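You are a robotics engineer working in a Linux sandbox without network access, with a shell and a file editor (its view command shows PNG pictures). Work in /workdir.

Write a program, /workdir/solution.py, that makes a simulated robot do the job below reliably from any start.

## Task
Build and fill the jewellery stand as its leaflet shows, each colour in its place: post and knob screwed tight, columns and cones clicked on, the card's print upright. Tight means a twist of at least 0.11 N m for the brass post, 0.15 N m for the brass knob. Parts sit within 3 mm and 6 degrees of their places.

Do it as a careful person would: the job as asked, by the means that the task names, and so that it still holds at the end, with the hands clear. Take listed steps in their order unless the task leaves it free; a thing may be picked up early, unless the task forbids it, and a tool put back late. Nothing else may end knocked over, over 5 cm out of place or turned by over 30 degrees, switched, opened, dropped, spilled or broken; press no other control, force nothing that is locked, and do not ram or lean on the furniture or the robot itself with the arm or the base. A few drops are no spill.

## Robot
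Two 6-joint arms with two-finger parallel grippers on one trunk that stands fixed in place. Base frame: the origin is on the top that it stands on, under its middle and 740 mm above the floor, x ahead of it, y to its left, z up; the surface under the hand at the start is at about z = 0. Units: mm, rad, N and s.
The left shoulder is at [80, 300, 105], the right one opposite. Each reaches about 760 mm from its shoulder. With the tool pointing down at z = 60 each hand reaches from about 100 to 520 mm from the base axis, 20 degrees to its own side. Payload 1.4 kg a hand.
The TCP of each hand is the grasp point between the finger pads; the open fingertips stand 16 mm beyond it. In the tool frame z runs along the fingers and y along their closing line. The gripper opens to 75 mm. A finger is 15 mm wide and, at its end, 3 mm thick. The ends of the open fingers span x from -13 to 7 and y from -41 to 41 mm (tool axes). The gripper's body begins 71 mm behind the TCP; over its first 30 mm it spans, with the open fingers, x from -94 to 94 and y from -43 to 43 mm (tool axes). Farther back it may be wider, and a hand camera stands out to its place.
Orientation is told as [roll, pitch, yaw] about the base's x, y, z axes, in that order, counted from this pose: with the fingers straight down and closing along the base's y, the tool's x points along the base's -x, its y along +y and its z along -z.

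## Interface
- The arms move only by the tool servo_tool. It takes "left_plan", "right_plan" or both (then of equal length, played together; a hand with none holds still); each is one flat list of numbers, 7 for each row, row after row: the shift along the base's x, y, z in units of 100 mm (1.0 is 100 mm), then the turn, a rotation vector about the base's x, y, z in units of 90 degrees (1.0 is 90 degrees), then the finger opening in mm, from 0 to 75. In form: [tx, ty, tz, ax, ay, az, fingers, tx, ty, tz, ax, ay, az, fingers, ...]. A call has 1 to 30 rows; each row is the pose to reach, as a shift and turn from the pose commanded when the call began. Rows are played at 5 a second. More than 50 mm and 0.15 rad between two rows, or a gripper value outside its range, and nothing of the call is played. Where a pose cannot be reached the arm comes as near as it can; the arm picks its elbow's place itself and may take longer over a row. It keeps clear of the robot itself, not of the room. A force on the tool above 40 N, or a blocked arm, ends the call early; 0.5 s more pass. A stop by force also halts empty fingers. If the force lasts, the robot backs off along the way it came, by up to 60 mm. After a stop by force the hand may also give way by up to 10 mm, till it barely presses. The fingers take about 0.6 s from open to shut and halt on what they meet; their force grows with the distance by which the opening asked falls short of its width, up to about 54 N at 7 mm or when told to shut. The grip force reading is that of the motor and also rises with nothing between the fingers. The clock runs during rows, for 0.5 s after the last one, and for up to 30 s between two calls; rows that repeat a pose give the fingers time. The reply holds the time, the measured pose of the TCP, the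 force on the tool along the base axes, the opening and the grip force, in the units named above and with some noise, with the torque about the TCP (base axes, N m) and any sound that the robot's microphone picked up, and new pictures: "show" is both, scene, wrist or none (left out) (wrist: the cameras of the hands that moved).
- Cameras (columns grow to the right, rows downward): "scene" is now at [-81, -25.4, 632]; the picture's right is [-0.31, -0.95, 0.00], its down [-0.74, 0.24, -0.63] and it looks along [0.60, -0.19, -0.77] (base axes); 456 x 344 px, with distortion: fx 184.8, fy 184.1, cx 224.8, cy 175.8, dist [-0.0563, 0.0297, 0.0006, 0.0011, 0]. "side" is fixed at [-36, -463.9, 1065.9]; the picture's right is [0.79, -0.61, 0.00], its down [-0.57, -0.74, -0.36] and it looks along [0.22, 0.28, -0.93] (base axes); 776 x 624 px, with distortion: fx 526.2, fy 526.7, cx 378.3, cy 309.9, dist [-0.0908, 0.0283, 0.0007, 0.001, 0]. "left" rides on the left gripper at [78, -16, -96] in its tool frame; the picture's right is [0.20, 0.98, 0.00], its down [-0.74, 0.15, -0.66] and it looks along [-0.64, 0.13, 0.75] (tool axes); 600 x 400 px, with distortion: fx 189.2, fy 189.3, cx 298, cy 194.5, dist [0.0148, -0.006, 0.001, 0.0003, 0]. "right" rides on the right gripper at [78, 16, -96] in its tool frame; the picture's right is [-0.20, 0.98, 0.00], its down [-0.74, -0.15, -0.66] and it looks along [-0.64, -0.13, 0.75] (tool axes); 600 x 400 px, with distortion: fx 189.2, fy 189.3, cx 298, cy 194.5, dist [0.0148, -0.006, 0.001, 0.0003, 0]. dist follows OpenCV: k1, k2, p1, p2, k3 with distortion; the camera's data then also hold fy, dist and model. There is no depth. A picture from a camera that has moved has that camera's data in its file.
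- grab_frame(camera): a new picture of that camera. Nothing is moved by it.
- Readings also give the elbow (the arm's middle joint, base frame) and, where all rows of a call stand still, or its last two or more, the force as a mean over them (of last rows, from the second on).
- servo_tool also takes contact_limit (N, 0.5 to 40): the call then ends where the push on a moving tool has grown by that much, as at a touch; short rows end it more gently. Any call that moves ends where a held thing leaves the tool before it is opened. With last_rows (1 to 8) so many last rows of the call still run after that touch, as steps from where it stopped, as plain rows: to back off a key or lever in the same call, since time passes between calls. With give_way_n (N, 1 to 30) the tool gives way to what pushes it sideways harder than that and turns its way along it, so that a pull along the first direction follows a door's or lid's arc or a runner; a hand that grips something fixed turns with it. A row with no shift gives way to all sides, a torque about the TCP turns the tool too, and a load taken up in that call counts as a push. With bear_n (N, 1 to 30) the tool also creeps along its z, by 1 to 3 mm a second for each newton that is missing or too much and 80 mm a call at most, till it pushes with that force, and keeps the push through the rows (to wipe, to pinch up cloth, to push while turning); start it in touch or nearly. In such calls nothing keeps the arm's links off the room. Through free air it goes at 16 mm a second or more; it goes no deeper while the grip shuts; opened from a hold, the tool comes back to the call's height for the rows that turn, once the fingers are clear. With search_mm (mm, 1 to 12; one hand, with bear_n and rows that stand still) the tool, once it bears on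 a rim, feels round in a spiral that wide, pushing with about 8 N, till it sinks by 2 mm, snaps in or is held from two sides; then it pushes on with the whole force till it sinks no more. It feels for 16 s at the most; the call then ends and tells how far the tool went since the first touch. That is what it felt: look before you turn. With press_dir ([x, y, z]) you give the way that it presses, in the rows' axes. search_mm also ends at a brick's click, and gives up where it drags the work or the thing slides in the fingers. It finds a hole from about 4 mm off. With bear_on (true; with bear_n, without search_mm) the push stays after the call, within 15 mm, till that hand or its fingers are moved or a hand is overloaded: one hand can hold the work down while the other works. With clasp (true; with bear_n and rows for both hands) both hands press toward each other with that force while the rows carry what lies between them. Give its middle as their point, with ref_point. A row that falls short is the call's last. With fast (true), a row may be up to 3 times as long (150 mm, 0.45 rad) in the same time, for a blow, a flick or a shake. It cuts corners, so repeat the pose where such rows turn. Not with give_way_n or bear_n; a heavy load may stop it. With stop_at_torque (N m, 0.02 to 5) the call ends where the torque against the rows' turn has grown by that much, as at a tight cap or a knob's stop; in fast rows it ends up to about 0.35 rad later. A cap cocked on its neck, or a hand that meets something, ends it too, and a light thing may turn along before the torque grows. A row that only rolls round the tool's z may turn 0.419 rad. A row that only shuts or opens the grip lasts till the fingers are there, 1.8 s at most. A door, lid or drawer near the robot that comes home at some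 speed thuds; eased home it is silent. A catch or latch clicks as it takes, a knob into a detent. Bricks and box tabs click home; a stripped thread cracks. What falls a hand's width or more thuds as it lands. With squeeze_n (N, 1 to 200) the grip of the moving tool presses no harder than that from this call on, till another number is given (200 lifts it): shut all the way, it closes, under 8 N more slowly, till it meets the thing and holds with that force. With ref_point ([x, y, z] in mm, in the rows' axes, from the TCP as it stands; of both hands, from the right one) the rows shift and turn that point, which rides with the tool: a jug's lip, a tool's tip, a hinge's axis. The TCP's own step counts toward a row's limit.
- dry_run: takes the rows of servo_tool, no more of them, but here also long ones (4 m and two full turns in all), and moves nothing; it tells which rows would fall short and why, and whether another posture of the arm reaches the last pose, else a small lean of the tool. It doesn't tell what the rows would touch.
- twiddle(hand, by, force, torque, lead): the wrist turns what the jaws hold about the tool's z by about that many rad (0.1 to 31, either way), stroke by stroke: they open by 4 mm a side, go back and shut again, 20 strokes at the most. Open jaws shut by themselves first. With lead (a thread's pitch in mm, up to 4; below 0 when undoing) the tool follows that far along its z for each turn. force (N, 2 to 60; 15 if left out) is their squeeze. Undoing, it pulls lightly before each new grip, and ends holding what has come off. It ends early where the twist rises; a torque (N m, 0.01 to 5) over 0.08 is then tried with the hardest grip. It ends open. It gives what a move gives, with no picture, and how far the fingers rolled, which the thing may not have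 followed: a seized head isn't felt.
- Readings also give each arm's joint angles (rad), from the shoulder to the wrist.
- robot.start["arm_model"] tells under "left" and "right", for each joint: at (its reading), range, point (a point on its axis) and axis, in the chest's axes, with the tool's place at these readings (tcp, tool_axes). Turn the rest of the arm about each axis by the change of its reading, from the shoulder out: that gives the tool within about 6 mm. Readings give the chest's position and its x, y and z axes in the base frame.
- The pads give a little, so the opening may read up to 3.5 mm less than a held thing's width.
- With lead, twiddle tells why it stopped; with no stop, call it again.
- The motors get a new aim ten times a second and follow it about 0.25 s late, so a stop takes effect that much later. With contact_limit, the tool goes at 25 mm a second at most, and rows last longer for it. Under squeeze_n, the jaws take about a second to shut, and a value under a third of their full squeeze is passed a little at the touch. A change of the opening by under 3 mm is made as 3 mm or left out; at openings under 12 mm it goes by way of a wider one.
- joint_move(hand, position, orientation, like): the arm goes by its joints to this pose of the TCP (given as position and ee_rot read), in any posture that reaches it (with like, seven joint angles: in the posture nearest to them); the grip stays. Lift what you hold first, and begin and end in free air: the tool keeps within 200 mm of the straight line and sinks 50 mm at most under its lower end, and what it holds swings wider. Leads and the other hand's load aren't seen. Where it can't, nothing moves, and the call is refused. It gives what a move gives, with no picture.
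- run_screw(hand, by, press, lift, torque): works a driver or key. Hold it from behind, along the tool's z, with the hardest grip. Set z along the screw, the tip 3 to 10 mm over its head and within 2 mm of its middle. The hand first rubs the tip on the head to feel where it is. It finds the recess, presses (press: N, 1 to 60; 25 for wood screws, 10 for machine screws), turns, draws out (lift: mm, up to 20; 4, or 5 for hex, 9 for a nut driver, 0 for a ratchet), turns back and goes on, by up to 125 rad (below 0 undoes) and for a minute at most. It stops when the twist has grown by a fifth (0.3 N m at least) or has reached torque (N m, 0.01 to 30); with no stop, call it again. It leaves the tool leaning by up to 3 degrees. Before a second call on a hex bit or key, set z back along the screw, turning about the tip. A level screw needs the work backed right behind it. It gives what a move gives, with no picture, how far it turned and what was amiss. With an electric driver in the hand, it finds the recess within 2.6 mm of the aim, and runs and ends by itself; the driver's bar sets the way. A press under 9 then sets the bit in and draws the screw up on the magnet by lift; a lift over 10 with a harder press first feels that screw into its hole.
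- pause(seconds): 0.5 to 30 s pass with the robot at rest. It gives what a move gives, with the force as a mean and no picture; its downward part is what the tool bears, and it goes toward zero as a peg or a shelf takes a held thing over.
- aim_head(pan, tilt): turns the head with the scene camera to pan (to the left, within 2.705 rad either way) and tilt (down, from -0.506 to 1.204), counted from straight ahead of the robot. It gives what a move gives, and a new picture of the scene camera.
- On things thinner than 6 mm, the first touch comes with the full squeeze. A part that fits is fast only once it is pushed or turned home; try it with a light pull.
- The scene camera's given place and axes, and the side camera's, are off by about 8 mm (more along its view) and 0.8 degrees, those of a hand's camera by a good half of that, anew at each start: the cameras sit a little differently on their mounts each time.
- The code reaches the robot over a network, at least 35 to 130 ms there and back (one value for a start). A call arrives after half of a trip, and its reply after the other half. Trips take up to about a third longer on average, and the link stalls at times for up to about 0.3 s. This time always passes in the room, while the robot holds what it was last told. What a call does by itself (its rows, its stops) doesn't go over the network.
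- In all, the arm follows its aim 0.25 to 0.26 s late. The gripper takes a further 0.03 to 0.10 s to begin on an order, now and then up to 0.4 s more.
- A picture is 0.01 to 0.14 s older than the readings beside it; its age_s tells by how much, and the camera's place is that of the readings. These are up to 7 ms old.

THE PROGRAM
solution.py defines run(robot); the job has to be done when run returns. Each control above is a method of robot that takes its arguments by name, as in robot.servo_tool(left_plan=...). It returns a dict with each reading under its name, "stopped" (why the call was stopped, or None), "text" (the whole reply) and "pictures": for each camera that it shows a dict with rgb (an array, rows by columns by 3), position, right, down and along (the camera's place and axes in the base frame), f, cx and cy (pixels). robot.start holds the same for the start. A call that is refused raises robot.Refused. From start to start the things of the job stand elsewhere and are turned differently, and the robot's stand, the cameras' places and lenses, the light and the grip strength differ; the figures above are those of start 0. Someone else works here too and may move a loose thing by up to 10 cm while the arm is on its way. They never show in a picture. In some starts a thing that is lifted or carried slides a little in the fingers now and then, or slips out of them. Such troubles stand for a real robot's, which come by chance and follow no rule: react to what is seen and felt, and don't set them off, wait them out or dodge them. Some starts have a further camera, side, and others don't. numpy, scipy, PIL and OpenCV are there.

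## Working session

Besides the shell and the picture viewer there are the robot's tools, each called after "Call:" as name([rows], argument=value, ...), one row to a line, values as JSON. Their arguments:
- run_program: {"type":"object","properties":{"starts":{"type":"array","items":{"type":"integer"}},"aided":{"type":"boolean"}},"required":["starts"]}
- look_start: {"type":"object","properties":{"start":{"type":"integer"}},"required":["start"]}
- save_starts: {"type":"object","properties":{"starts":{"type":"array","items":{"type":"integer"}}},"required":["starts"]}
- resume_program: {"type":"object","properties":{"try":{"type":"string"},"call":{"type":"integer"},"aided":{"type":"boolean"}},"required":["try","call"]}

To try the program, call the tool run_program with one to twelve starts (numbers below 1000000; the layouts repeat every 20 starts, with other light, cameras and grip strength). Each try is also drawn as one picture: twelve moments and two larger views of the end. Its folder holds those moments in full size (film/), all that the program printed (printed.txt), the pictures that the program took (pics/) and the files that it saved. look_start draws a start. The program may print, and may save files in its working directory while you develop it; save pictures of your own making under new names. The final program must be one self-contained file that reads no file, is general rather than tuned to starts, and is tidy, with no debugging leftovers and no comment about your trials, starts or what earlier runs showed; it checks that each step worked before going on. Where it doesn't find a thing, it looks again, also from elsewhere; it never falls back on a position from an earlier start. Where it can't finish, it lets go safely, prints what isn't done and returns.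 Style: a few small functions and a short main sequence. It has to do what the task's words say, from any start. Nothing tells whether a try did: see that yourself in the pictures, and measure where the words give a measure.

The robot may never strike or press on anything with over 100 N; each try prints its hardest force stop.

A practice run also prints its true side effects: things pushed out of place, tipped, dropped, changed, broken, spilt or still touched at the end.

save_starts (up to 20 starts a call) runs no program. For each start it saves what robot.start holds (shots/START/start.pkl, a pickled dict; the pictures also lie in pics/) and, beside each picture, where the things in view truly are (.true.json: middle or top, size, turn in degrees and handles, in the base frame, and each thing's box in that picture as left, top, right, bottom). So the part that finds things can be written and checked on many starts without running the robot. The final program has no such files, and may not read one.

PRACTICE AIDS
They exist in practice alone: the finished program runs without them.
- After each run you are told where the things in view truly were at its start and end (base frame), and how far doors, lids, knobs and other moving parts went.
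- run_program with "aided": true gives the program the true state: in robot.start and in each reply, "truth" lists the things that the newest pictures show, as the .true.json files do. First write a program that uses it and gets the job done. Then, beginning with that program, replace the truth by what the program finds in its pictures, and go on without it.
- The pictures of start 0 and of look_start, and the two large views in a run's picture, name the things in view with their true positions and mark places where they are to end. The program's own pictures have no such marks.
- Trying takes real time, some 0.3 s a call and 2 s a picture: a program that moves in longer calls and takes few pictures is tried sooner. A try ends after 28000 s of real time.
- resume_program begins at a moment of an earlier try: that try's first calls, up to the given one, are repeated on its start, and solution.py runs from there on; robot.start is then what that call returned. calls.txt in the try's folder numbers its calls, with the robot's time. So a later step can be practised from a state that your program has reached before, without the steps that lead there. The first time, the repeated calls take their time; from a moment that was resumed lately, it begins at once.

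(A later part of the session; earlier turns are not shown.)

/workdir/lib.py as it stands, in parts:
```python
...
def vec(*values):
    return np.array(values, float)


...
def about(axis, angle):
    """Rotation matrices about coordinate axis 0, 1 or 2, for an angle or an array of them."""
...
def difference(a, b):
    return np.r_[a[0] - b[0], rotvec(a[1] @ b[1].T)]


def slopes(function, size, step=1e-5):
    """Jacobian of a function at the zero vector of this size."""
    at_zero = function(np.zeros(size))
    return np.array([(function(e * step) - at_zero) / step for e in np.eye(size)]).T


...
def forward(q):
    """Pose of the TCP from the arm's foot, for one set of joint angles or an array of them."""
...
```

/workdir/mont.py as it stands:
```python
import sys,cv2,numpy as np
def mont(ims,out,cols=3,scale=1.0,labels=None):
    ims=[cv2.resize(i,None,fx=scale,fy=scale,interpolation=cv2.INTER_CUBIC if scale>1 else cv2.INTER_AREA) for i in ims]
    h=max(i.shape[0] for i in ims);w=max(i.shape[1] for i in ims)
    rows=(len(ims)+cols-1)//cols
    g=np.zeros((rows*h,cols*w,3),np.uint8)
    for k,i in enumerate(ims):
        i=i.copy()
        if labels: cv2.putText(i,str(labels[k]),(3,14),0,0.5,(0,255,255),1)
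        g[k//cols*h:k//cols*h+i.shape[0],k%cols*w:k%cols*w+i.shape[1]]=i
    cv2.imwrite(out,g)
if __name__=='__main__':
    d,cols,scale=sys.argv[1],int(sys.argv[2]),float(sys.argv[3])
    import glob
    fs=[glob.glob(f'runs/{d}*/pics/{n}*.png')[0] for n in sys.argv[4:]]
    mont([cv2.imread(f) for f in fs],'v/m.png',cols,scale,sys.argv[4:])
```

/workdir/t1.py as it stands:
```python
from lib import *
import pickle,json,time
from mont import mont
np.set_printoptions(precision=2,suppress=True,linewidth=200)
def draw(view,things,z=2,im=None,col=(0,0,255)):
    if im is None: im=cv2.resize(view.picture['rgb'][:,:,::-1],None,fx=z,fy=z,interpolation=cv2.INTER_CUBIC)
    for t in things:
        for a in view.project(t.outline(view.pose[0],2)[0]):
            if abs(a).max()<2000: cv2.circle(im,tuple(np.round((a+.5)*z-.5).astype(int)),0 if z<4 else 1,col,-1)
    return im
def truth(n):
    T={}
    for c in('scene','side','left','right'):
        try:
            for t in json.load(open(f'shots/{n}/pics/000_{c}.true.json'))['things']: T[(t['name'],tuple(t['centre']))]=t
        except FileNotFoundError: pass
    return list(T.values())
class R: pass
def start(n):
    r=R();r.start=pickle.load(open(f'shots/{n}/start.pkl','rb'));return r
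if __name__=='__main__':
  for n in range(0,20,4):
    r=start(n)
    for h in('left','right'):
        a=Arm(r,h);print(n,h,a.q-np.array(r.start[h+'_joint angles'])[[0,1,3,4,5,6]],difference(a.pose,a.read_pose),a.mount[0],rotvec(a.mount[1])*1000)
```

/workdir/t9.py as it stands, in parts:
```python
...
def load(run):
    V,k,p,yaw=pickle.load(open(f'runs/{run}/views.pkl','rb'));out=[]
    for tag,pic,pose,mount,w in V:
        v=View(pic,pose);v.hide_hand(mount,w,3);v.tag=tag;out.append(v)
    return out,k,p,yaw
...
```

```bash
cd /workdir && cat > an2.py <<'EOF'
from t1 import *
np.set_printoptions(precision=1)
D=pickle.load(open(f'runs/009_start7/D.pkl','rb'))
for name in('mid','far'):
    S=[d for d in D if d[0]==name+' stair'];A=np.array([d[1] for d in S]);Q=np.array([d[2] for d in S]);Jr=np.array([d[5] for d in S])[:,[0,1,3,4,5,6]];Jr[:,4]-=np.pi/2
    print(name,'q-J mean',(Q-Jr).mean(0)*1e3,'std',(Q-Jr).std(0)*1e3)
    for j in range(6):
        print(j+1,'q',' '.join('%d'%round(x) for x in (Q[:,j]-A[29,j])*1e3))
        print(j+1,'J',' '.join('%d'%round(x) for x in (Jr[:,j]-A[29,j])*1e3))
for d in D:
    if 'far app' in d[0]: print(d[0],difference(forward(d[1]),forward(d[2]))*[1,1,1,1e3,1e3,1e3],(d[1]-np.array(d[5])[[0,1,3,4,5,6]]+[0,0,0,0,np.pi/2,0])*1e3)
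EOF
python3 an2.py
```

```text
mid q-J mean [-0.2  0.3  0.  -0.4  0.1 -0. ] std [0.7 0.8 1.1 1.  0.9 0.9]
1 q 5 6 6 10 9 10 11 14 19 19 22 26 33 33 33 35 35 34 33 31 30 30 27 26 22 22 12 12 7 2 2 0 0 -5 -9 -12 -15 -18 -19 -24 -27 -29 -29 -38 -37
1 J 4 6 6 9 9 9 11 14 20 20 21 27 32 34 34 35 35 34 34 32 30 30 27 27 21 21 11 11 6 2 2 -1 -1 -5 -10 -12 -15 -19 -19 -24 -26 -29 -29 -38 -38
2 q -15 -7 -7 -2 -3 -2 5 9 10 17 18 20 21 21 29 31 30 30 29 28 28 28 29 28 28 27 26 27 23 18 18 17 17 12 8 6 4 1 -3 -8 -9 -19 -19 -20 -19
2 J -15 -8 -6 -3 -3 -1 4 9 11 18 18 20 20 21 28 30 30 30 30 28 28 28 28 28 27 27 27 27 21 18 18 16 16 13 7 7 4 0 -1 -8 -8 -20 -20 -20 -20
3 q 16 9 8 5 3 1 -3 -10 -8 -12 -13 -16 -17 -18 -29 -29 -28 -28 -28 -28 -28 -28 -28 -23 -25 -22 -17 -18 -13 -9 -9 -9 -9 -6 -4 3 2 5 6 12 13 20 22 23 23
3 J 16 9 9 6 2 -1 -1 -8 -10 -13 -13 -17 -17 -19 -29 -29 -29 -29 -29 -29 -29 -29 -27 -24 -24 -22 -19 -17 -13 -10 -10 -8 -8 -8 -3 1 2 4 6 11 11 22 22 23 25
4 q 11 12 13 13 12 11 13 15 15 16 18 22 26 29 36 36 34 34 34 34 34 34 33 24 24 22 20 20 16 11 10 7 7 4 3 -4 -4 -6 -9 -13 -14 -21 -25 -27 -27
4 J 12 12 12 12 12 12 14 14 16 17 17 23 28 30 37 37 37 35 35 35 35 35 33 26 23 23 21 21 16 12 10 7 7 7 3 -4 -4 -7 -7 -12 -12 -21 -24 -26 -28
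5 q 12 12 12 14 12 14 14 14 17 19 21 23 26 27 31 32 31 33 33 30 30 30 27 28 25 23 15 14 11 6 5 2 2 -1 -8 -10 -13 -17 -20 -23 -24 -24 -23 -35 -34
5 J 11 11 11 13 13 13 15 15 17 20 20 24 27 27 31 32 32 32 32 31 31 31 27 27 25 24 17 15 11 6 6 3 1 -3 -8 -11 -13 -17 -18 -24 -24 -24 -24 -36 -36
6 q -9 -7 -7 -2 -1 3 8 11 13 18 21 24 27 26 34 36 36 35 35 35 34 34 26 25 23 23 18 14 13 3 2 1 2 0 -9 -10 -13 -18 -23 -24 -26 -26 -27 -39 -38
6 J -8 -8 -8 -3 -1 3 10 11 13 18 22 24 27 27 34 36 36 36 36 36 34 34 25 25 24 24 18 15 11 4 3 3 3 1 -10 -10 -11 -18 -22 -22 -25 -27 -27 -39 -37
far q-J mean [ 0.1 -0.1  0.3 -0.5 -0.3  0. ] std [0.7 1.1 1.7 1.5 1.1 1.2]
1 q 11 11 12 12 14 16 17 17 22 23 26 30 34 36 41 41 41 37 35 35 36 32 31 29 23 23 17 15 15 11 8 2 0 0 -8 -12 -12 -17 -18 -21 -25 -26 -30 -31 -35
1 J 10 10 12 12 14 16 16 17 23 23 26 29 35 35 42 42 40 36 36 36 35 31 31 29 23 23 17 16 14 10 7 2 0 0 -7 -11 -12 -18 -19 -23 -25 -26 -30 -32 -35
2 q -39 -24 -23 -9 -9 -9 -1 -2 1 2 16 16 17 18 23 21 22 23 21 22 21 20 22 22 21 20 21 21 18 18 17 16 17 17 12 12 9 5 2 3 2 -8 -9 -11 -11
2 J -37 -23 -23 -9 -9 -7 -2 0 1 3 17 17 19 19 24 24 22 22 22 22 22 20 22 20 20 20 20 20 19 19 19 17 17 17 12 12 10 3 3 3 1 -9 -9 -11 -11
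3 q 50 29 31 5 2 3 0 1 -2 -2 -25 -27 -28 -28 -28 -26 -27 -29 -27 -27 -26 -26 -28 -28 -27 -27 -28 -27 -19 -16 -14 -3 -4 -4 9 10 13 10 15 11 13 18 20 22 24
3 J 48 28 28 4 2 2 1 -1 -5 -5 -24 -27 -27 -27 -29 -29 -29 -29 -27 -29 -27 -27 -27 -27 -27 -27 -26 -26 -20 -19 -17 -5 -5 -5 11 11 11 13 13 13 13 21 21 23 23
4 q -1 2 0 2 4 2 6 4 6 6 24 27 27 27 30 29 30 32 29 29 29 29 31 31 30 30 29 27 19 17 17 9 11 9 -3 -8 -11 -7 -12 -8 -9 -18 -20 -20 -22
4 J 1 3 3 3 3 5 5 6 8 8 22 27 29 27 32 32 32 32 31 31 31 31 31 31 29 29 27 27 22 18 18 11 11 10 -4 -9 -9 -9 -9 -9 -9 -20 -20 -20 -20
5 q 15 15 15 14 14 16 15 16 18 20 22 25 28 29 39 39 38 36 35 34 37 34 30 30 22 22 18 13 15 15 13 5 3 3 -3 -5 -5 -12 -15 -17 -22 -25 -26 -26 -31
5 J 14 14 14 14 14 16 16 16 19 19 23 24 28 30 37 38 37 37 37 37 37 33 31 30 23 23 17 14 14 12 10 3 2 2 -2 -5 -5 -12 -16 -17 -21 -24 -26 -28 -30
6 q 6 6 6 6 6 10 12 14 21 23 22 22 30 32 37 36 36 35 34 34 35 30 27 27 24 24 19 16 14 11 8 3 -1 -5 -8 -7 -8 -12 -13 -17 -24 -27 -30 -31 -36
6 J 5 5 5 7 7 11 12 12 21 21 21 23 28 32 35 35 35 35 35 35 33 30 28 26 25 25 19 16 12 9 5 0 -1 -5 -7 -7 -10 -12 -15 -19 -22 -28 -29 -31 -36
far app 1 1 0 [ -0.2  -0.5  -1.   11.4   8.7 -18.7] [  3.9  13.3 -21.1  18.3  15.6  16.6]
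far app 1 1 0 [ -2.4  -0.3  -5.1  21.6  17.2 -21. ] [ -0.1  20.3 -20.1  22.3  16.6  13.6]
far app 1 1 2 [ -0.9  -1.4  -0.9  16.5   7.1 -10.3] [ -2.1  20.3 -34.1  29.3   3.6   7.6]
far app 1 1 2 [  0.2  -0.5  -4.   15.9  12.8 -11.1] [  3.9  20.3 -23.1  20.3  11.6   9.6]
far app 1 3 2 [ 1.9 -0.3 -0.5 14.6  6.  -3.9] [  3.9  20.3 -35.1  29.3   3.6   6.6]
far app 1 3 2 [ 2.3 -1.2  0.4 11.5  7.3 -2.1] [  4.9  21.3 -37.1  29.3   6.6   6.6]
far app 1 6 2 [ 2.   0.4 -7.1 17.8  8.6 -2.3] [  4.9  20.3 -11.1   8.3   4.6   6.6]
far app 1 6 2 [ 1.9  1.2 -6.4 19.1  8.8 -4.7] [  4.9  20.3 -11.1  11.3   6.6   7.6]
far app -1 1 0 [  1.8  -2.4  12.9 -32.5 -26.1  18.1] [ -3.1 -23.7   0.9 -14.7 -21.4 -12.4]
far app -1 1 0 [  1.4  -2.    9.9 -31.7 -21.5  14.4] [ -3.1 -21.7   9.9 -19.7 -14.4 -11.4]
far app -1 1 2 [  1.8  -3.6  11.2 -33.6 -18.6  12.2] [ -2.1 -18.7  -2.1 -14.7  -9.4 -11.4]
far app -1 1 2 [  1.9  -3.   11.9 -28.5 -20.4  13.5] [ -3.1 -14.7 -11.1  -4.7 -14.4 -11.4]
far app -1 3 2 [ -0.2  -3.3   8.3 -26.5 -15.5  10.4] [ -5.1 -14.7   0.9 -14.7 -10.4 -12.4]
far app -1 3 2 [ -0.4  -3.   10.  -25.8 -14.8   4.4] [ -5.1 -14.7  -6.1  -5.7  -7.4  -7.4]
far app -1 6 2 [ -0.3  -2.    4.9 -19.4 -17.7   6.8] [ -5.1 -14.7  12.9 -21.7 -12.4  -5.4]
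far app -1 6 2 [ -0.9  -2.7  12.3 -32.2 -17.2   5.2] [ -5.1 -25.7   2.9 -12.7  -7.4  -7.4]
```

```bash
cd /workdir && cat > an2.py <<'EOF'
from t1 import *
np.set_printoptions(precision=0)
D=pickle.load(open(f'runs/009_start7/D.pkl','rb'))
def jac(q): return slopes(lambda d:difference(forward(q+d),forward(q)),6)
KP=vec(80,80,80,10,10,10)
def tq(d): return -(jac(d[2]).T@np.r_[vec(*d[3])/1000,d[4]])/KP*1e3
for name in('mid','far'):
    S=[d for d in D if d[0]==name+' stair'];A=np.array([d[1] for d in S]);Q=np.array([d[2] for d in S]);T=np.array([tq(d) for d in S])
    for j in range(4):
        print(j+1,'lag',' '.join('%3d'%round(x) for x in (A-Q)[:,j]*1e3))
        print(j+1,'tau',' '.join('%3d'%round(x) for x in T[:,j]))
for d in D:
    if 'far app' in d[0]: print(d[0],(d[1]-d[2])*1e3,tq(d))
EOF
python3 an2.py
```

```text
1 lag  -2   0   3   2   6   8  10  10   8  11  11  10   6   9  12   7   4   2   0  -1  -3  -6  -6  -8  -7 -10  -3  -6  -4  -2  -5  -6  -9  -7  -6  -6  -6  -6  -8  -6  -6  -7 -10  -4  -8
1 tau   4   0   1   2   2   3   6   2   2   3   4   2   3   2   2   2   5  -1   0   2  -5  -2  -5  -4  -3  -2  -5   0  -1  -5  -3  -3  -7   1  -3  -4  -7  -3  -5  -4  -4  -2  -4  -4  -4
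2 lag  18  13  16  14  18  20  16  15  17  13  15  16  18  21  16  11   9   6   4   2  -1  -4  -8 -10 -13 -15 -17 -21 -20 -18 -21 -23 -26 -24 -23 -24 -25 -25 -24 -22 -24 -17 -20 -22 -26
2 tau  -2  -4  -6  -7  -8  -5  -5  -6  -5  -6  -4  -5 -10  -7  -5  -7  -6  -1  -3  -2  -1  -3   1   0   5   4   4   4   5   3   6   4   6   3   5   3   4   1   4   2   5   3   4   6   5
3 lag -19 -15 -17 -17 -18 -19 -18 -14 -19 -18 -20 -20 -22 -24 -16 -13 -11  -8  -5  -2   1   4   7   5  10  10   8  12  10   9  12  15  18  18  19  15  19  19  21  18  20  16  17  19  22
3 tau -12 -18 -20 -21 -21 -16 -19 -16 -17 -17 -16 -19 -27 -18 -15 -18 -18  -6  -7  -3   1   0   7  11  13  16  17  11  20  15  20  18  18  16  18  20  20  16  14  16  20  16  15  18  22
4 lag  -8  -6  -4  -1   3   7   8   9  12  14  15  14  13  13   9   6   5   2  -1  -4  -7 -10 -12  -6  -9 -10 -11 -14 -13 -11 -13 -13 -16 -16 -18 -14 -17 -18 -18 -17 -19 -15 -14 -15 -18
4 tau -79 -104 -105 -102 -93 -81 -106 -75 -88 -74 -90 -97 -127 -79 -65 -82 -82 -37 -28 -10  10  18  43  73  52  80  90  54 106  82 102  97  85  91  92 115 110 101  73  99 110  90  76  83 119
1 lag  -8  -5  -3   0   1   2   4   7   5   7   7   6   5   6   4   1  -2  -1  -2  -5  -9  -8 -10 -11  -8 -11  -8  -9 -12 -11 -11  -8  -9 -12  -7  -6  -9  -7  -9  -9  -8 -10  -9 -11 -10
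1 tau  -6  -8  -2 -10   0  -1   1  -2   6   3  -1  -2   2  -1   1  -1   0   0  -5  -2  -6 -11  -7 -12   1  -2  -5  -3  -4   2  -1   2  -3  -3   0  -1  -2  -3  -4  -2  -2   2  -3   0  -1
2 lag  42  30  32  21  24  27  22  26  26  28  17  20  22  24  22  21  17  13  12   8   6   4  -1  -4  -6  -8 -12 -15 -15 -18 -20 -22 -26 -29 -27 -30 -30 -29 -29 -33 -35 -28 -30 -31 -34
2 tau  -8 -14 -10 -11 -11 -10 -20 -10 -15  -4 -19  -4  -6 -11 -10  -9  -7  -8   0  -7   0   2   3  -6   4   6   2  -4   6  12  10   9   5   7   4   1   3   7   6   3   7  12   1  11  11
3 lag -53 -35 -40 -17 -17 -21 -21 -25 -25 -28  -8  -9 -11 -14 -17 -16 -12  -7  -6  -3  -1   2   7  10  12  15  19  21  16  16  17   9  13  16   6   8   8  14  12  19  20  18  19  20  21
3 tau -26 -26 -23 -27 -24 -24 -31 -26 -32 -20 -34 -17 -23 -20 -26 -22 -13 -23  -6 -18  -2   4   0  -7  10   8  14   2  19  24  22  24  14  22  24  15  17  25  20  20  23  30  14  30  27
4 lag   4   4   9  10  11  16  15  20  21  24   9   9  12  15  15  13   9   4   4   1  -2  -5 -10 -13 -15 -18 -20 -21 -16 -17 -20 -15 -20 -21 -12 -10 -10 -17 -15 -22 -24 -18 -19 -22 -23
4 tau -183 -158 -145 -174 -148 -152 -168 -171 -197 -146 -200 -122 -159 -115 -166 -138 -77 -153 -47 -115 -15  23 -12 -33  60  38 102  27 122 145 135 157  91 146 177 111 119 173 132 147 155 187 106 191 164
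far app 1 1 0 [  3.  13. -20.  17.  14.  17.] [  -7.  -12.  -28. -166.   11.   -7.]
far app 1 1 0 [ -0.  20. -20.  23.  17.  14.] [  -9.   -7.  -23. -158.   21.   -7.]
far app 1 1 2 [ -2.  21. -35.  30.   4.   7.] [   0.   -9.  -21. -125.    2.   -5.]
far app 1 1 2 [  3.  20. -22.  20.  12.  10.] [  -8.  -10.  -23. -139.   20.   -7.]
far app 1 3 2 [  4.  20. -34.  28.   4.   7.] [   0.  -12.  -22. -121.    1.    0.]
far app 1 3 2 [  5.  23. -41.  31.   5.   5.] [  -2.  -13.  -26. -145.    4.   -3.]
far app 1 6 2 [  5.  20. -10.   8.   4.   6.] [  -7.  -15.  -31. -185.   17.  -11.]
far app 1 6 2 [ 6. 18. -9. 10.  6.  9.] [   3.  -10.  -27. -170.   -5.   -6.]
far app -1 1 0 [ -4. -24.  -0. -13. -20. -14.] [  7.   9.  28. 184. -17.  11.]
far app -1 1 0 [ -3. -24.  12. -22. -15. -12.] [  6.   2.  17. 134. -24.   5.]
far app -1 1 2 [ -2. -18.  -4. -14. -10. -11.] [  5.  11.  27. 169. -13.  10.]
far app -1 1 2 [ -3. -15. -11.  -5. -14. -11.] [ -4.  14.  27. 153.  12.  -4.]
far app -1 3 2 [ -6. -15.   1. -13. -11. -13.] [-1. -1. 11. 90. -1. -1.]
far app -1 3 2 [ -5. -16.  -4.  -8.  -7.  -7.] [ -9.   9.  22. 133.  23.  -3.]
far app -1 6 2 [ -6. -16.  15. -22. -14.  -7.] [  2.   8.  19. 115.  -9.   3.]
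far app -1 6 2 [ -6. -25.   3. -12.  -8.  -8.] [  4.   5.  19. 130.  -7.   1.]
```

```bash
cd /workdir && cat > an2.py <<'EOF'
from t1 import *
np.set_printoptions(precision=1)
for n in(7,2):
  D=pickle.load(open(f'runs/009_start{n}/D.pkl','rb'))
  def cl(d):
    e=difference(forward(d[1]),forward(d[2]));R=about(2,d[1][0]);return np.r_[e[:3]@R,e[3:]@R*1e3]
  for name in('mid',):
    S=np.array([cl(d) for d in D if d[0]==name+' stair'])
    for j in range(6): print('rtzRTZ'[j],' '.join('%3d'%round(x*(10 if j<3 else 1)) for x in S[:,j]))
  for name in('mid','near'):
   for s in('1','-1'):
    S=np.array([cl(d) for d in D if d[0].startswith(name+' app '+s)])
    print(name,s,*S[:,:3]);print('     ',*np.round(S[:,3:]).astype(int))
EOF
python3 an2.py
```

```text
r  68  52  52  45  38  32  29  14  19  13  15  17  26  28  21  18  17  15  15  15  15  14  11  -1  -5  -1   4   2   4   3   0  -8  -9  -6  -6  -8  -9  -8 -10  -5  -7  -3  -9 -14 -13
t  14  15  20  15  19  21  22  16  12  17  15  11   1   7  13   5   0  -1  -2  -3  -5  -9  -8  -9  -7 -13  -1  -5  -3   2  -3  -6 -12  -8  -7  -8  -7  -8 -12  -9  -7  -3  -6  -2  -7
z  -3  -1  -1   2  -4  -6   4  -3   5  13  13   8   8   6  -1   4   4   2   2  -1  -2  -1   0  12   9  14  22  23  23  24  24  23  23  16  13  23  18  16  11  11  11   5   8   9  13
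R  10   7   5   3  -2  -3  -6  -9  -9 -10 -11 -12 -12 -14 -14 -10  -8  -3   0   0   3   5   6   9   9  10   6   8   7   6   8   7  10   9   7   7   7   6   7   6   8  11  15   6  10
T  -9  -8  -5  -4   3   8   5  10  10   8  10  10   9  10   9   4   3   1  -2  -4  -7 -10 -13 -10 -12 -16 -20 -23 -22 -20 -22 -22 -25 -23 -23 -22 -23 -24 -22 -22 -23 -17 -18 -18 -23
Z -13 -13 -13 -11 -10  -8  -3  -4  -6  -1  -2  -4  -7  -8   0   0   0   1   2   4   4   4  -1   0   2   2   7   3   7   1   0   2   3   6   0   3   3   1  -3   1   1   4   4   0   0
mid 1 [ 0.2 -1.5  0.8] [ 0.3 -0.6  1.9] [ 1.  -0.1  0.9] [0.7 1.1 0. ] [1.8 1.3 0.3] [ 1.3  1.  -0.4] [2.2 0.3 1.3] [1.6 1.3 0.9]
      [-14  16 -13] [-17  15 -13] [-12  11  -8] [-10  12  -6] [-8 10 -4] [-10  10 -10] [-9  9 -5] [-9 10 -3]
mid -1 [-0.7  0.2  1.7] [-0.4  0.7  1.5] [ 0.5 -0.2  2.9] [ 0.6 -0.2  2.5] [-0.  -1.8  1.6] [-0.5 -1.1  1.8] [ 0.1 -1.3  2.1] [-0.8 -0.8  1.4]
      [ 13 -27   7] [ 13 -27   9] [  8 -21   2] [  8 -21   2] [  8 -16   2] [  6 -22   5] [  7 -16   3] [ 10 -19   0]
near 1 [-0.9 -0.   3.3] [ 0.3 -0.5  3. ] [0.4 0.1 1.6] [-0.6  0.1  2.8] [ 1.3 -0.   1.6] [0.8 0.3 3. ] [1.8 0.6 3.2] [1.4 0.4 3.5]
      [-15  13  -7] [-14  12 -11] [-11   6  -7] [-11   4  -2] [-8  9 -7] [-11   4  -2] [-9  3  0] [-11   6  -7]
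near -1 [-1.9  0.9 -1.5] [-0.6  1.2 -2.7] [-1.   0.6 -2.4] [-1.8  0.4 -1.5] [-1.9 -0.1 -1.9] [-1.4  0.4 -1. ] [-1.2  1.  -1.4] [-1.6 -0.7 -0.1]
      [ 10 -13   0] [ 14 -13  12] [  9 -10   2] [ 10 -14   1] [  9 -12   2] [  9 -14   2] [ 11 -16   3] [ 10 -17   3]
r  45  45  45  44  30  25  21  24  23  23  19  22  22  22  22  25  24  22  23  22  21  21  13  13   6  -3 -12 -15 -13 -11 -10  -6  -9  -9 -10  -6  -9  -8  -7 -12 -12  -4  -9 -12 -12
t   8  12  13   9  15  13  18  10  13  13   2   8  -3   3   6   0  -4  -3  -3  -5 -10 -13  -5  -6  -2  -2   3   1 -13  -2   3  -1  -6  -9  -8  -6  -6  -1  -6 -11  -7  -9 -11   5  -2
z   3   3   2   8   4   5   0   5   0   1   7   6   5   4   4   3   3   1   0   0   0  -1   2   2   0   1  12  13  24  22  19  14  14  14  11  23  24  20  20  18  18  13  17  18  17
R   7   4   1  -2  -4  -7 -10 -10 -13  -9 -10 -11  -9 -10 -12  -8  -5  -3   0   0   3   6   7  10  12  15  12  15  12  14  11  11  13  15  12  13  15  11  14  16  13  12  14  10  10
T  -8  -5  -2  -3   3   5  10   4   8  11   7   9  12  15  10   5   2   1  -2  -4  -7 -10 -10 -13 -12 -14 -12 -15 -16 -18 -19 -14 -15 -18 -19 -15 -18 -18 -21 -17 -20 -15 -16 -19 -21
Z -16 -14 -14  -8  -8  -5  -3  -6  -7  -3  -9  -9  -7  -6  -6  -6  -5  -3  -1   1   1   1   4   5   2   3   9   6   2   3   7   4   4   4   1   4   6   4   2   4   2   5   5   5   4
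mid 1 [ 0.7 -0.1  1.1] [ 0.9 -1.1  1. ] [1.7 0.5 0.3] [ 1.7  0.3 -0.4] [1.7 0.2 0.6] [1.1 0.1 0.5] [2.2 0.3 1. ] [1.3 0.8 0.7]
      [-13  13 -15] [-14  16 -15] [-7  8 -5] [-8 11 -7] [-10   7 -10] [-8  8 -7] [-5  9 -7] [-7  5 -8]
mid -1 [-1.7  1.3  1.9] [-0.9  0.1  2.4] [-0.8 -0.6  1.1] [-1.2  0.4  1.7] [ 0.2 -0.5  1.4] [-1.  -1.1  2.1] [-1.2 -0.7  1.8] [-1.8 -0.8  1.5]
      [ 17 -23   9] [ 18 -24  10] [ 14 -22   5] [ 14 -22   7] [ 10 -18   7] [ 14 -22   3] [ 12 -20   5] [ 11 -20   3]
near 1 [ 0.3 -1.3  2.8] [ 0.8 -0.9  2.8] [ 2.2 -0.9  2.6] [1.2 0.1 1.5] [2.2 0.4 2.2] [2.2 0.5 2.5] [ 0.9 -0.2  1.3] [1.4 0.3 1.9]
      [-18   9  -9] [-16  12  -9] [-11   4  -3] [-13   5  -5] [-11   6  -2] [-12   3  -3] [-10   2  -7] [-8  2 -4]
near -1 [-0.5  0.7 -1.2] [-0.3  1.1 -0.8] [-2.3 -0.4 -0.5] [-1.8 -0.1 -0.7] [-2.3  0.3 -1.2] [-2.3  0.1 -1.5] [-2.1 -0.3 -1.5] [-1.8  1.3 -0.6]
      [ 19 -12   9] [ 21 -17   7] [15 -8  5] [14 -3  2] [15 -7  2] [12 -9  5] [13 -8  3] [14 -9  5]
```

```bash
cd /workdir && ls -la --time-style=full-iso runs/009_start7 runs/009_start2 runs/009_start7/film | head -50; ls -la --time-style=full-iso runs/008*/pics | sed -n '4p;$p'; cat runs/008*/printed.txt | cut -c1-400
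```

```text
runs/009_start2:
total 1336
drwxr-xr-x  4 agent agent    4096 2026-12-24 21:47:40.319839595 +0000 .
drwxr-xr-x 15 agent agent    4096 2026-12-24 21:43:49.111831144 +0000 ..
-rw-r--r--  1 agent agent   70866 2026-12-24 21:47:27.031839109 +0000 D.pkl
-rw-r--r--  1 agent agent    5279 1970-01-01 00:00:00.000000000 +0000 calls.txt
drwxr-xr-x  2 agent agent    4096 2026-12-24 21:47:40.299839594 +0000 film
-rw-r--r--  1 agent agent 1214586 1970-01-01 00:00:00.000000000 +0000 film.png
drwxr-xr-x  2 agent agent    4096 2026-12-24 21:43:47.557400862 +0000 pics
-rw-r--r--  1 agent agent     513 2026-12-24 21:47:22.495838943 +0000 printed.txt
-rw-r--r--  1 agent agent   45872 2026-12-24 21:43:46.967414407 +0000 solution.py

runs/009_start7:
total 1324
drwxr-xr-x  4 agent agent    4096 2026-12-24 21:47:42.947839691 +0000 .
drwxr-xr-x 15 agent agent    4096 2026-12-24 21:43:49.111831144 +0000 ..
-rw-r--r--  1 agent agent   70866 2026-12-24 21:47:29.051946480 +0000 D.pkl
-rw-r--r--  1 agent agent    5281 1970-01-01 00:00:00.000000000 +0000 calls.txt
drwxr-xr-x  2 agent agent    4096 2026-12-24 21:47:42.927839690 +0000 film
-rw-r--r--  1 agent agent 1204190 1970-01-01 00:00:00.000000000 +0000 film.png
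drwxr-xr-x  2 agent agent    4096 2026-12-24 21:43:49.688914665 +0000 pics
-rw-r--r--  1 agent agent     513 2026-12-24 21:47:25.075839037 +0000 printed.txt
-rw-r--r--  1 agent agent   45872 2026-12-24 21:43:49.114911069 +0000 solution.py

runs/009_start7/film:
total 2436
drwxr-xr-x 2 agent agent   4096 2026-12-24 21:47:42.927839690 +0000 .
drwxr-xr-x 4 agent agent   4096 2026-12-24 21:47:42.947839691 +0000 ..
-rw-r--r-- 1 agent agent 217490 1970-01-01 00:00:00.000000000 +0000 00_0s.png
-rw-r--r-- 1 agent agent 203153 1970-01-01 00:00:00.000000000 +0000 01_16s.png
-rw-r--r-- 1 agent agent 203043 1970-01-01 00:00:00.000000000 +0000 02_36s.png
-rw-r--r-- 1 agent agent 203173 1970-01-01 00:00:00.000000000 +0000 03_53s.png
-rw-r--r-- 1 agent agent 203249 1970-01-01 00:00:00.000000000 +0000 04_69s.png
-rw-r--r-- 1 agent agent 204282 1970-01-01 00:00:00.000000000 +0000 05_87s.png
-rw-r--r-- 1 agent agent 204359 1970-01-01 00:00:00.000000000 +0000 06_108s.png
-rw-r--r-- 1 agent agent 204039 1970-01-01 00:00:00.000000000 +0000 07_128s.png
-rw-r--r-- 1 agent agent 204360 1970-01-01 00:00:00.000000000 +0000 08_152s.png
-rw-r--r-- 1 agent agent 201581 1970-01-01 00:00:00.000000000 +0000 09_179s.png
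-rw-r--r-- 1 agent agent 201565 1970-01-01 00:00:00.000000000 +0000 10_224s.png
-rw-r--r-- 1 agent agent 215866 1970-01-01 00:00:00.000000000 +0000 11_250s.png
-rw-r--r-- 1 agent agent    272 1970-01-01 00:00:00.000000000 +0000 000_left.json
-rw-r--r-- 1 agent agent 323943 1970-01-01 00:00:00.000000000 +0000 048_right.png
knob [ 236.8 -485.8   -0.2]
pick post yaw -0.79 lean 0.50 cost 0.2
  locate post [101 156 107] [100  91  91] [ -7.   -3.3   2.8 -10.   -1.6  -4. ]
  locate post [123 209 162] [ 77 117 155] [-1.6 -1.5  0.9 -2.  -0.   2.4]
  settled 3 [-0.6  1.5 -6.3]
  shut t33 F[1.6, -2.0, -0.5] M[-0.02, -0.03, -0.06] w20.2 f53 | None | right joints allow a turn about the tool's z of: [2.094, -2.094]
  locate post [52] [36] [-0.6 -0.4  0.   0.4 -0.5  0. ]
  held [36.6 -1.4 75.5]
  inhand [122] [55] [ 0.8  0.3 -3.5 -4.8 40.8  2.8] +- [ 0.7  0.3  1.5 11.6 35.7 17.7]
  up t34 F[-5.9, 5.1, -4.5] M[-0.04, -0.05, -0.01] w20.2 f52 | None | right joints allow a turn about the tool's z of: [2.094, -2.094]
  inhand [123] [97] [ 1.4  0.4 -4.3 -8.6 70.1  5.3] +- [ 0.5  0.2  1.  11.5 31.4 17.3]
put post yaw 0.26 cost 0.0
  base [160   0  54  52  20   0   0   0] [150   0  48  48  18   0   0   0] [ 0.5  1.2  1.2  0.1 -3.7  2.6]
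  inhand [129] [92] [  0.3  -0.    1.1 -13.5 111.8   9.3] +- [ 0.3  0.1  0.5 12.3 35.1 16.7]
  base [158   0  54  56  10   0   0   0] [150   0  47  52   9   0   0   0] [-1.3 -0.1  0.2 -2.   2.4 -1.9]
  inhand [127] [90] [  0.5  -0.1   0.6 -12.1 103.1   8.1] +- [ 0.4  0.2  0.5 12.1 35.  16.9]
  settled 3 [-2.  -0.9 -1.2]
search [ 6.2  1.9 11. ] t60 F[2.1, -0.1, 9.1] M[0.17, 0.0, 0.13] w20.2 f53 | None | right joints allow a turn about the tool's z of: [2.269, -2.094] the right tool went since the first touch: [-3.6, -4.3, -1.0]
  inhand [128] [84] [ 7.  -0.1 -5.5  2.1 75.7 -1.2] +- [ 0.4  0.1  0.6 10.9 23.3 17.2]
  locate post [128] [9] [-0.5 -0.4 -2.4 13.2  1.   0. ]
z 26.747016815559057
screw yaw 0.26 cost 0.0
  locate post [157] [0] [0. 0. 0. 0. 0. 0.]
  settled 3 [-33.2 -14.  -31.2]
twiddle [-33.3 -13.6 -30.7 -67.1 141.9  -2.7] t78 F[1.6, 1.6, -1.3] M[-0.07, -0.03, -0.05] w0.0 f6 | the jaws are shut, and hold nothing | fingers rolled: 0.0 strokes: 0 stopped: the jaws are shut, and hold nothing
twiddle [-33.1 -13.7 -30.6 -66.6 140.   -2.7] t80 F[1.5, 1.3, -1.5] M[-0.05, 0.0, 0.01] w0.0 f6 | the jaws are shut, and hold nothing | fingers rolled: 0.0 strokes: 0 stopped: the jaws are shut, and hold nothing
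twiddle [-33.  -13.7 -30.5 -65.5 140.3  -4.8] t82 F[1.5, -0.1, -1.1] M[-0.02, -0.05, 0.03] w0.0 f6 | the jaws are shut, and hold nothing | fingers rolled: 0.0 strokes: 0 stopped: the jaws are shut, and hold nothing
  locate post [151] [0] [0. 0. 0. 0. 0. 0.]
z 26.747016815559057
```

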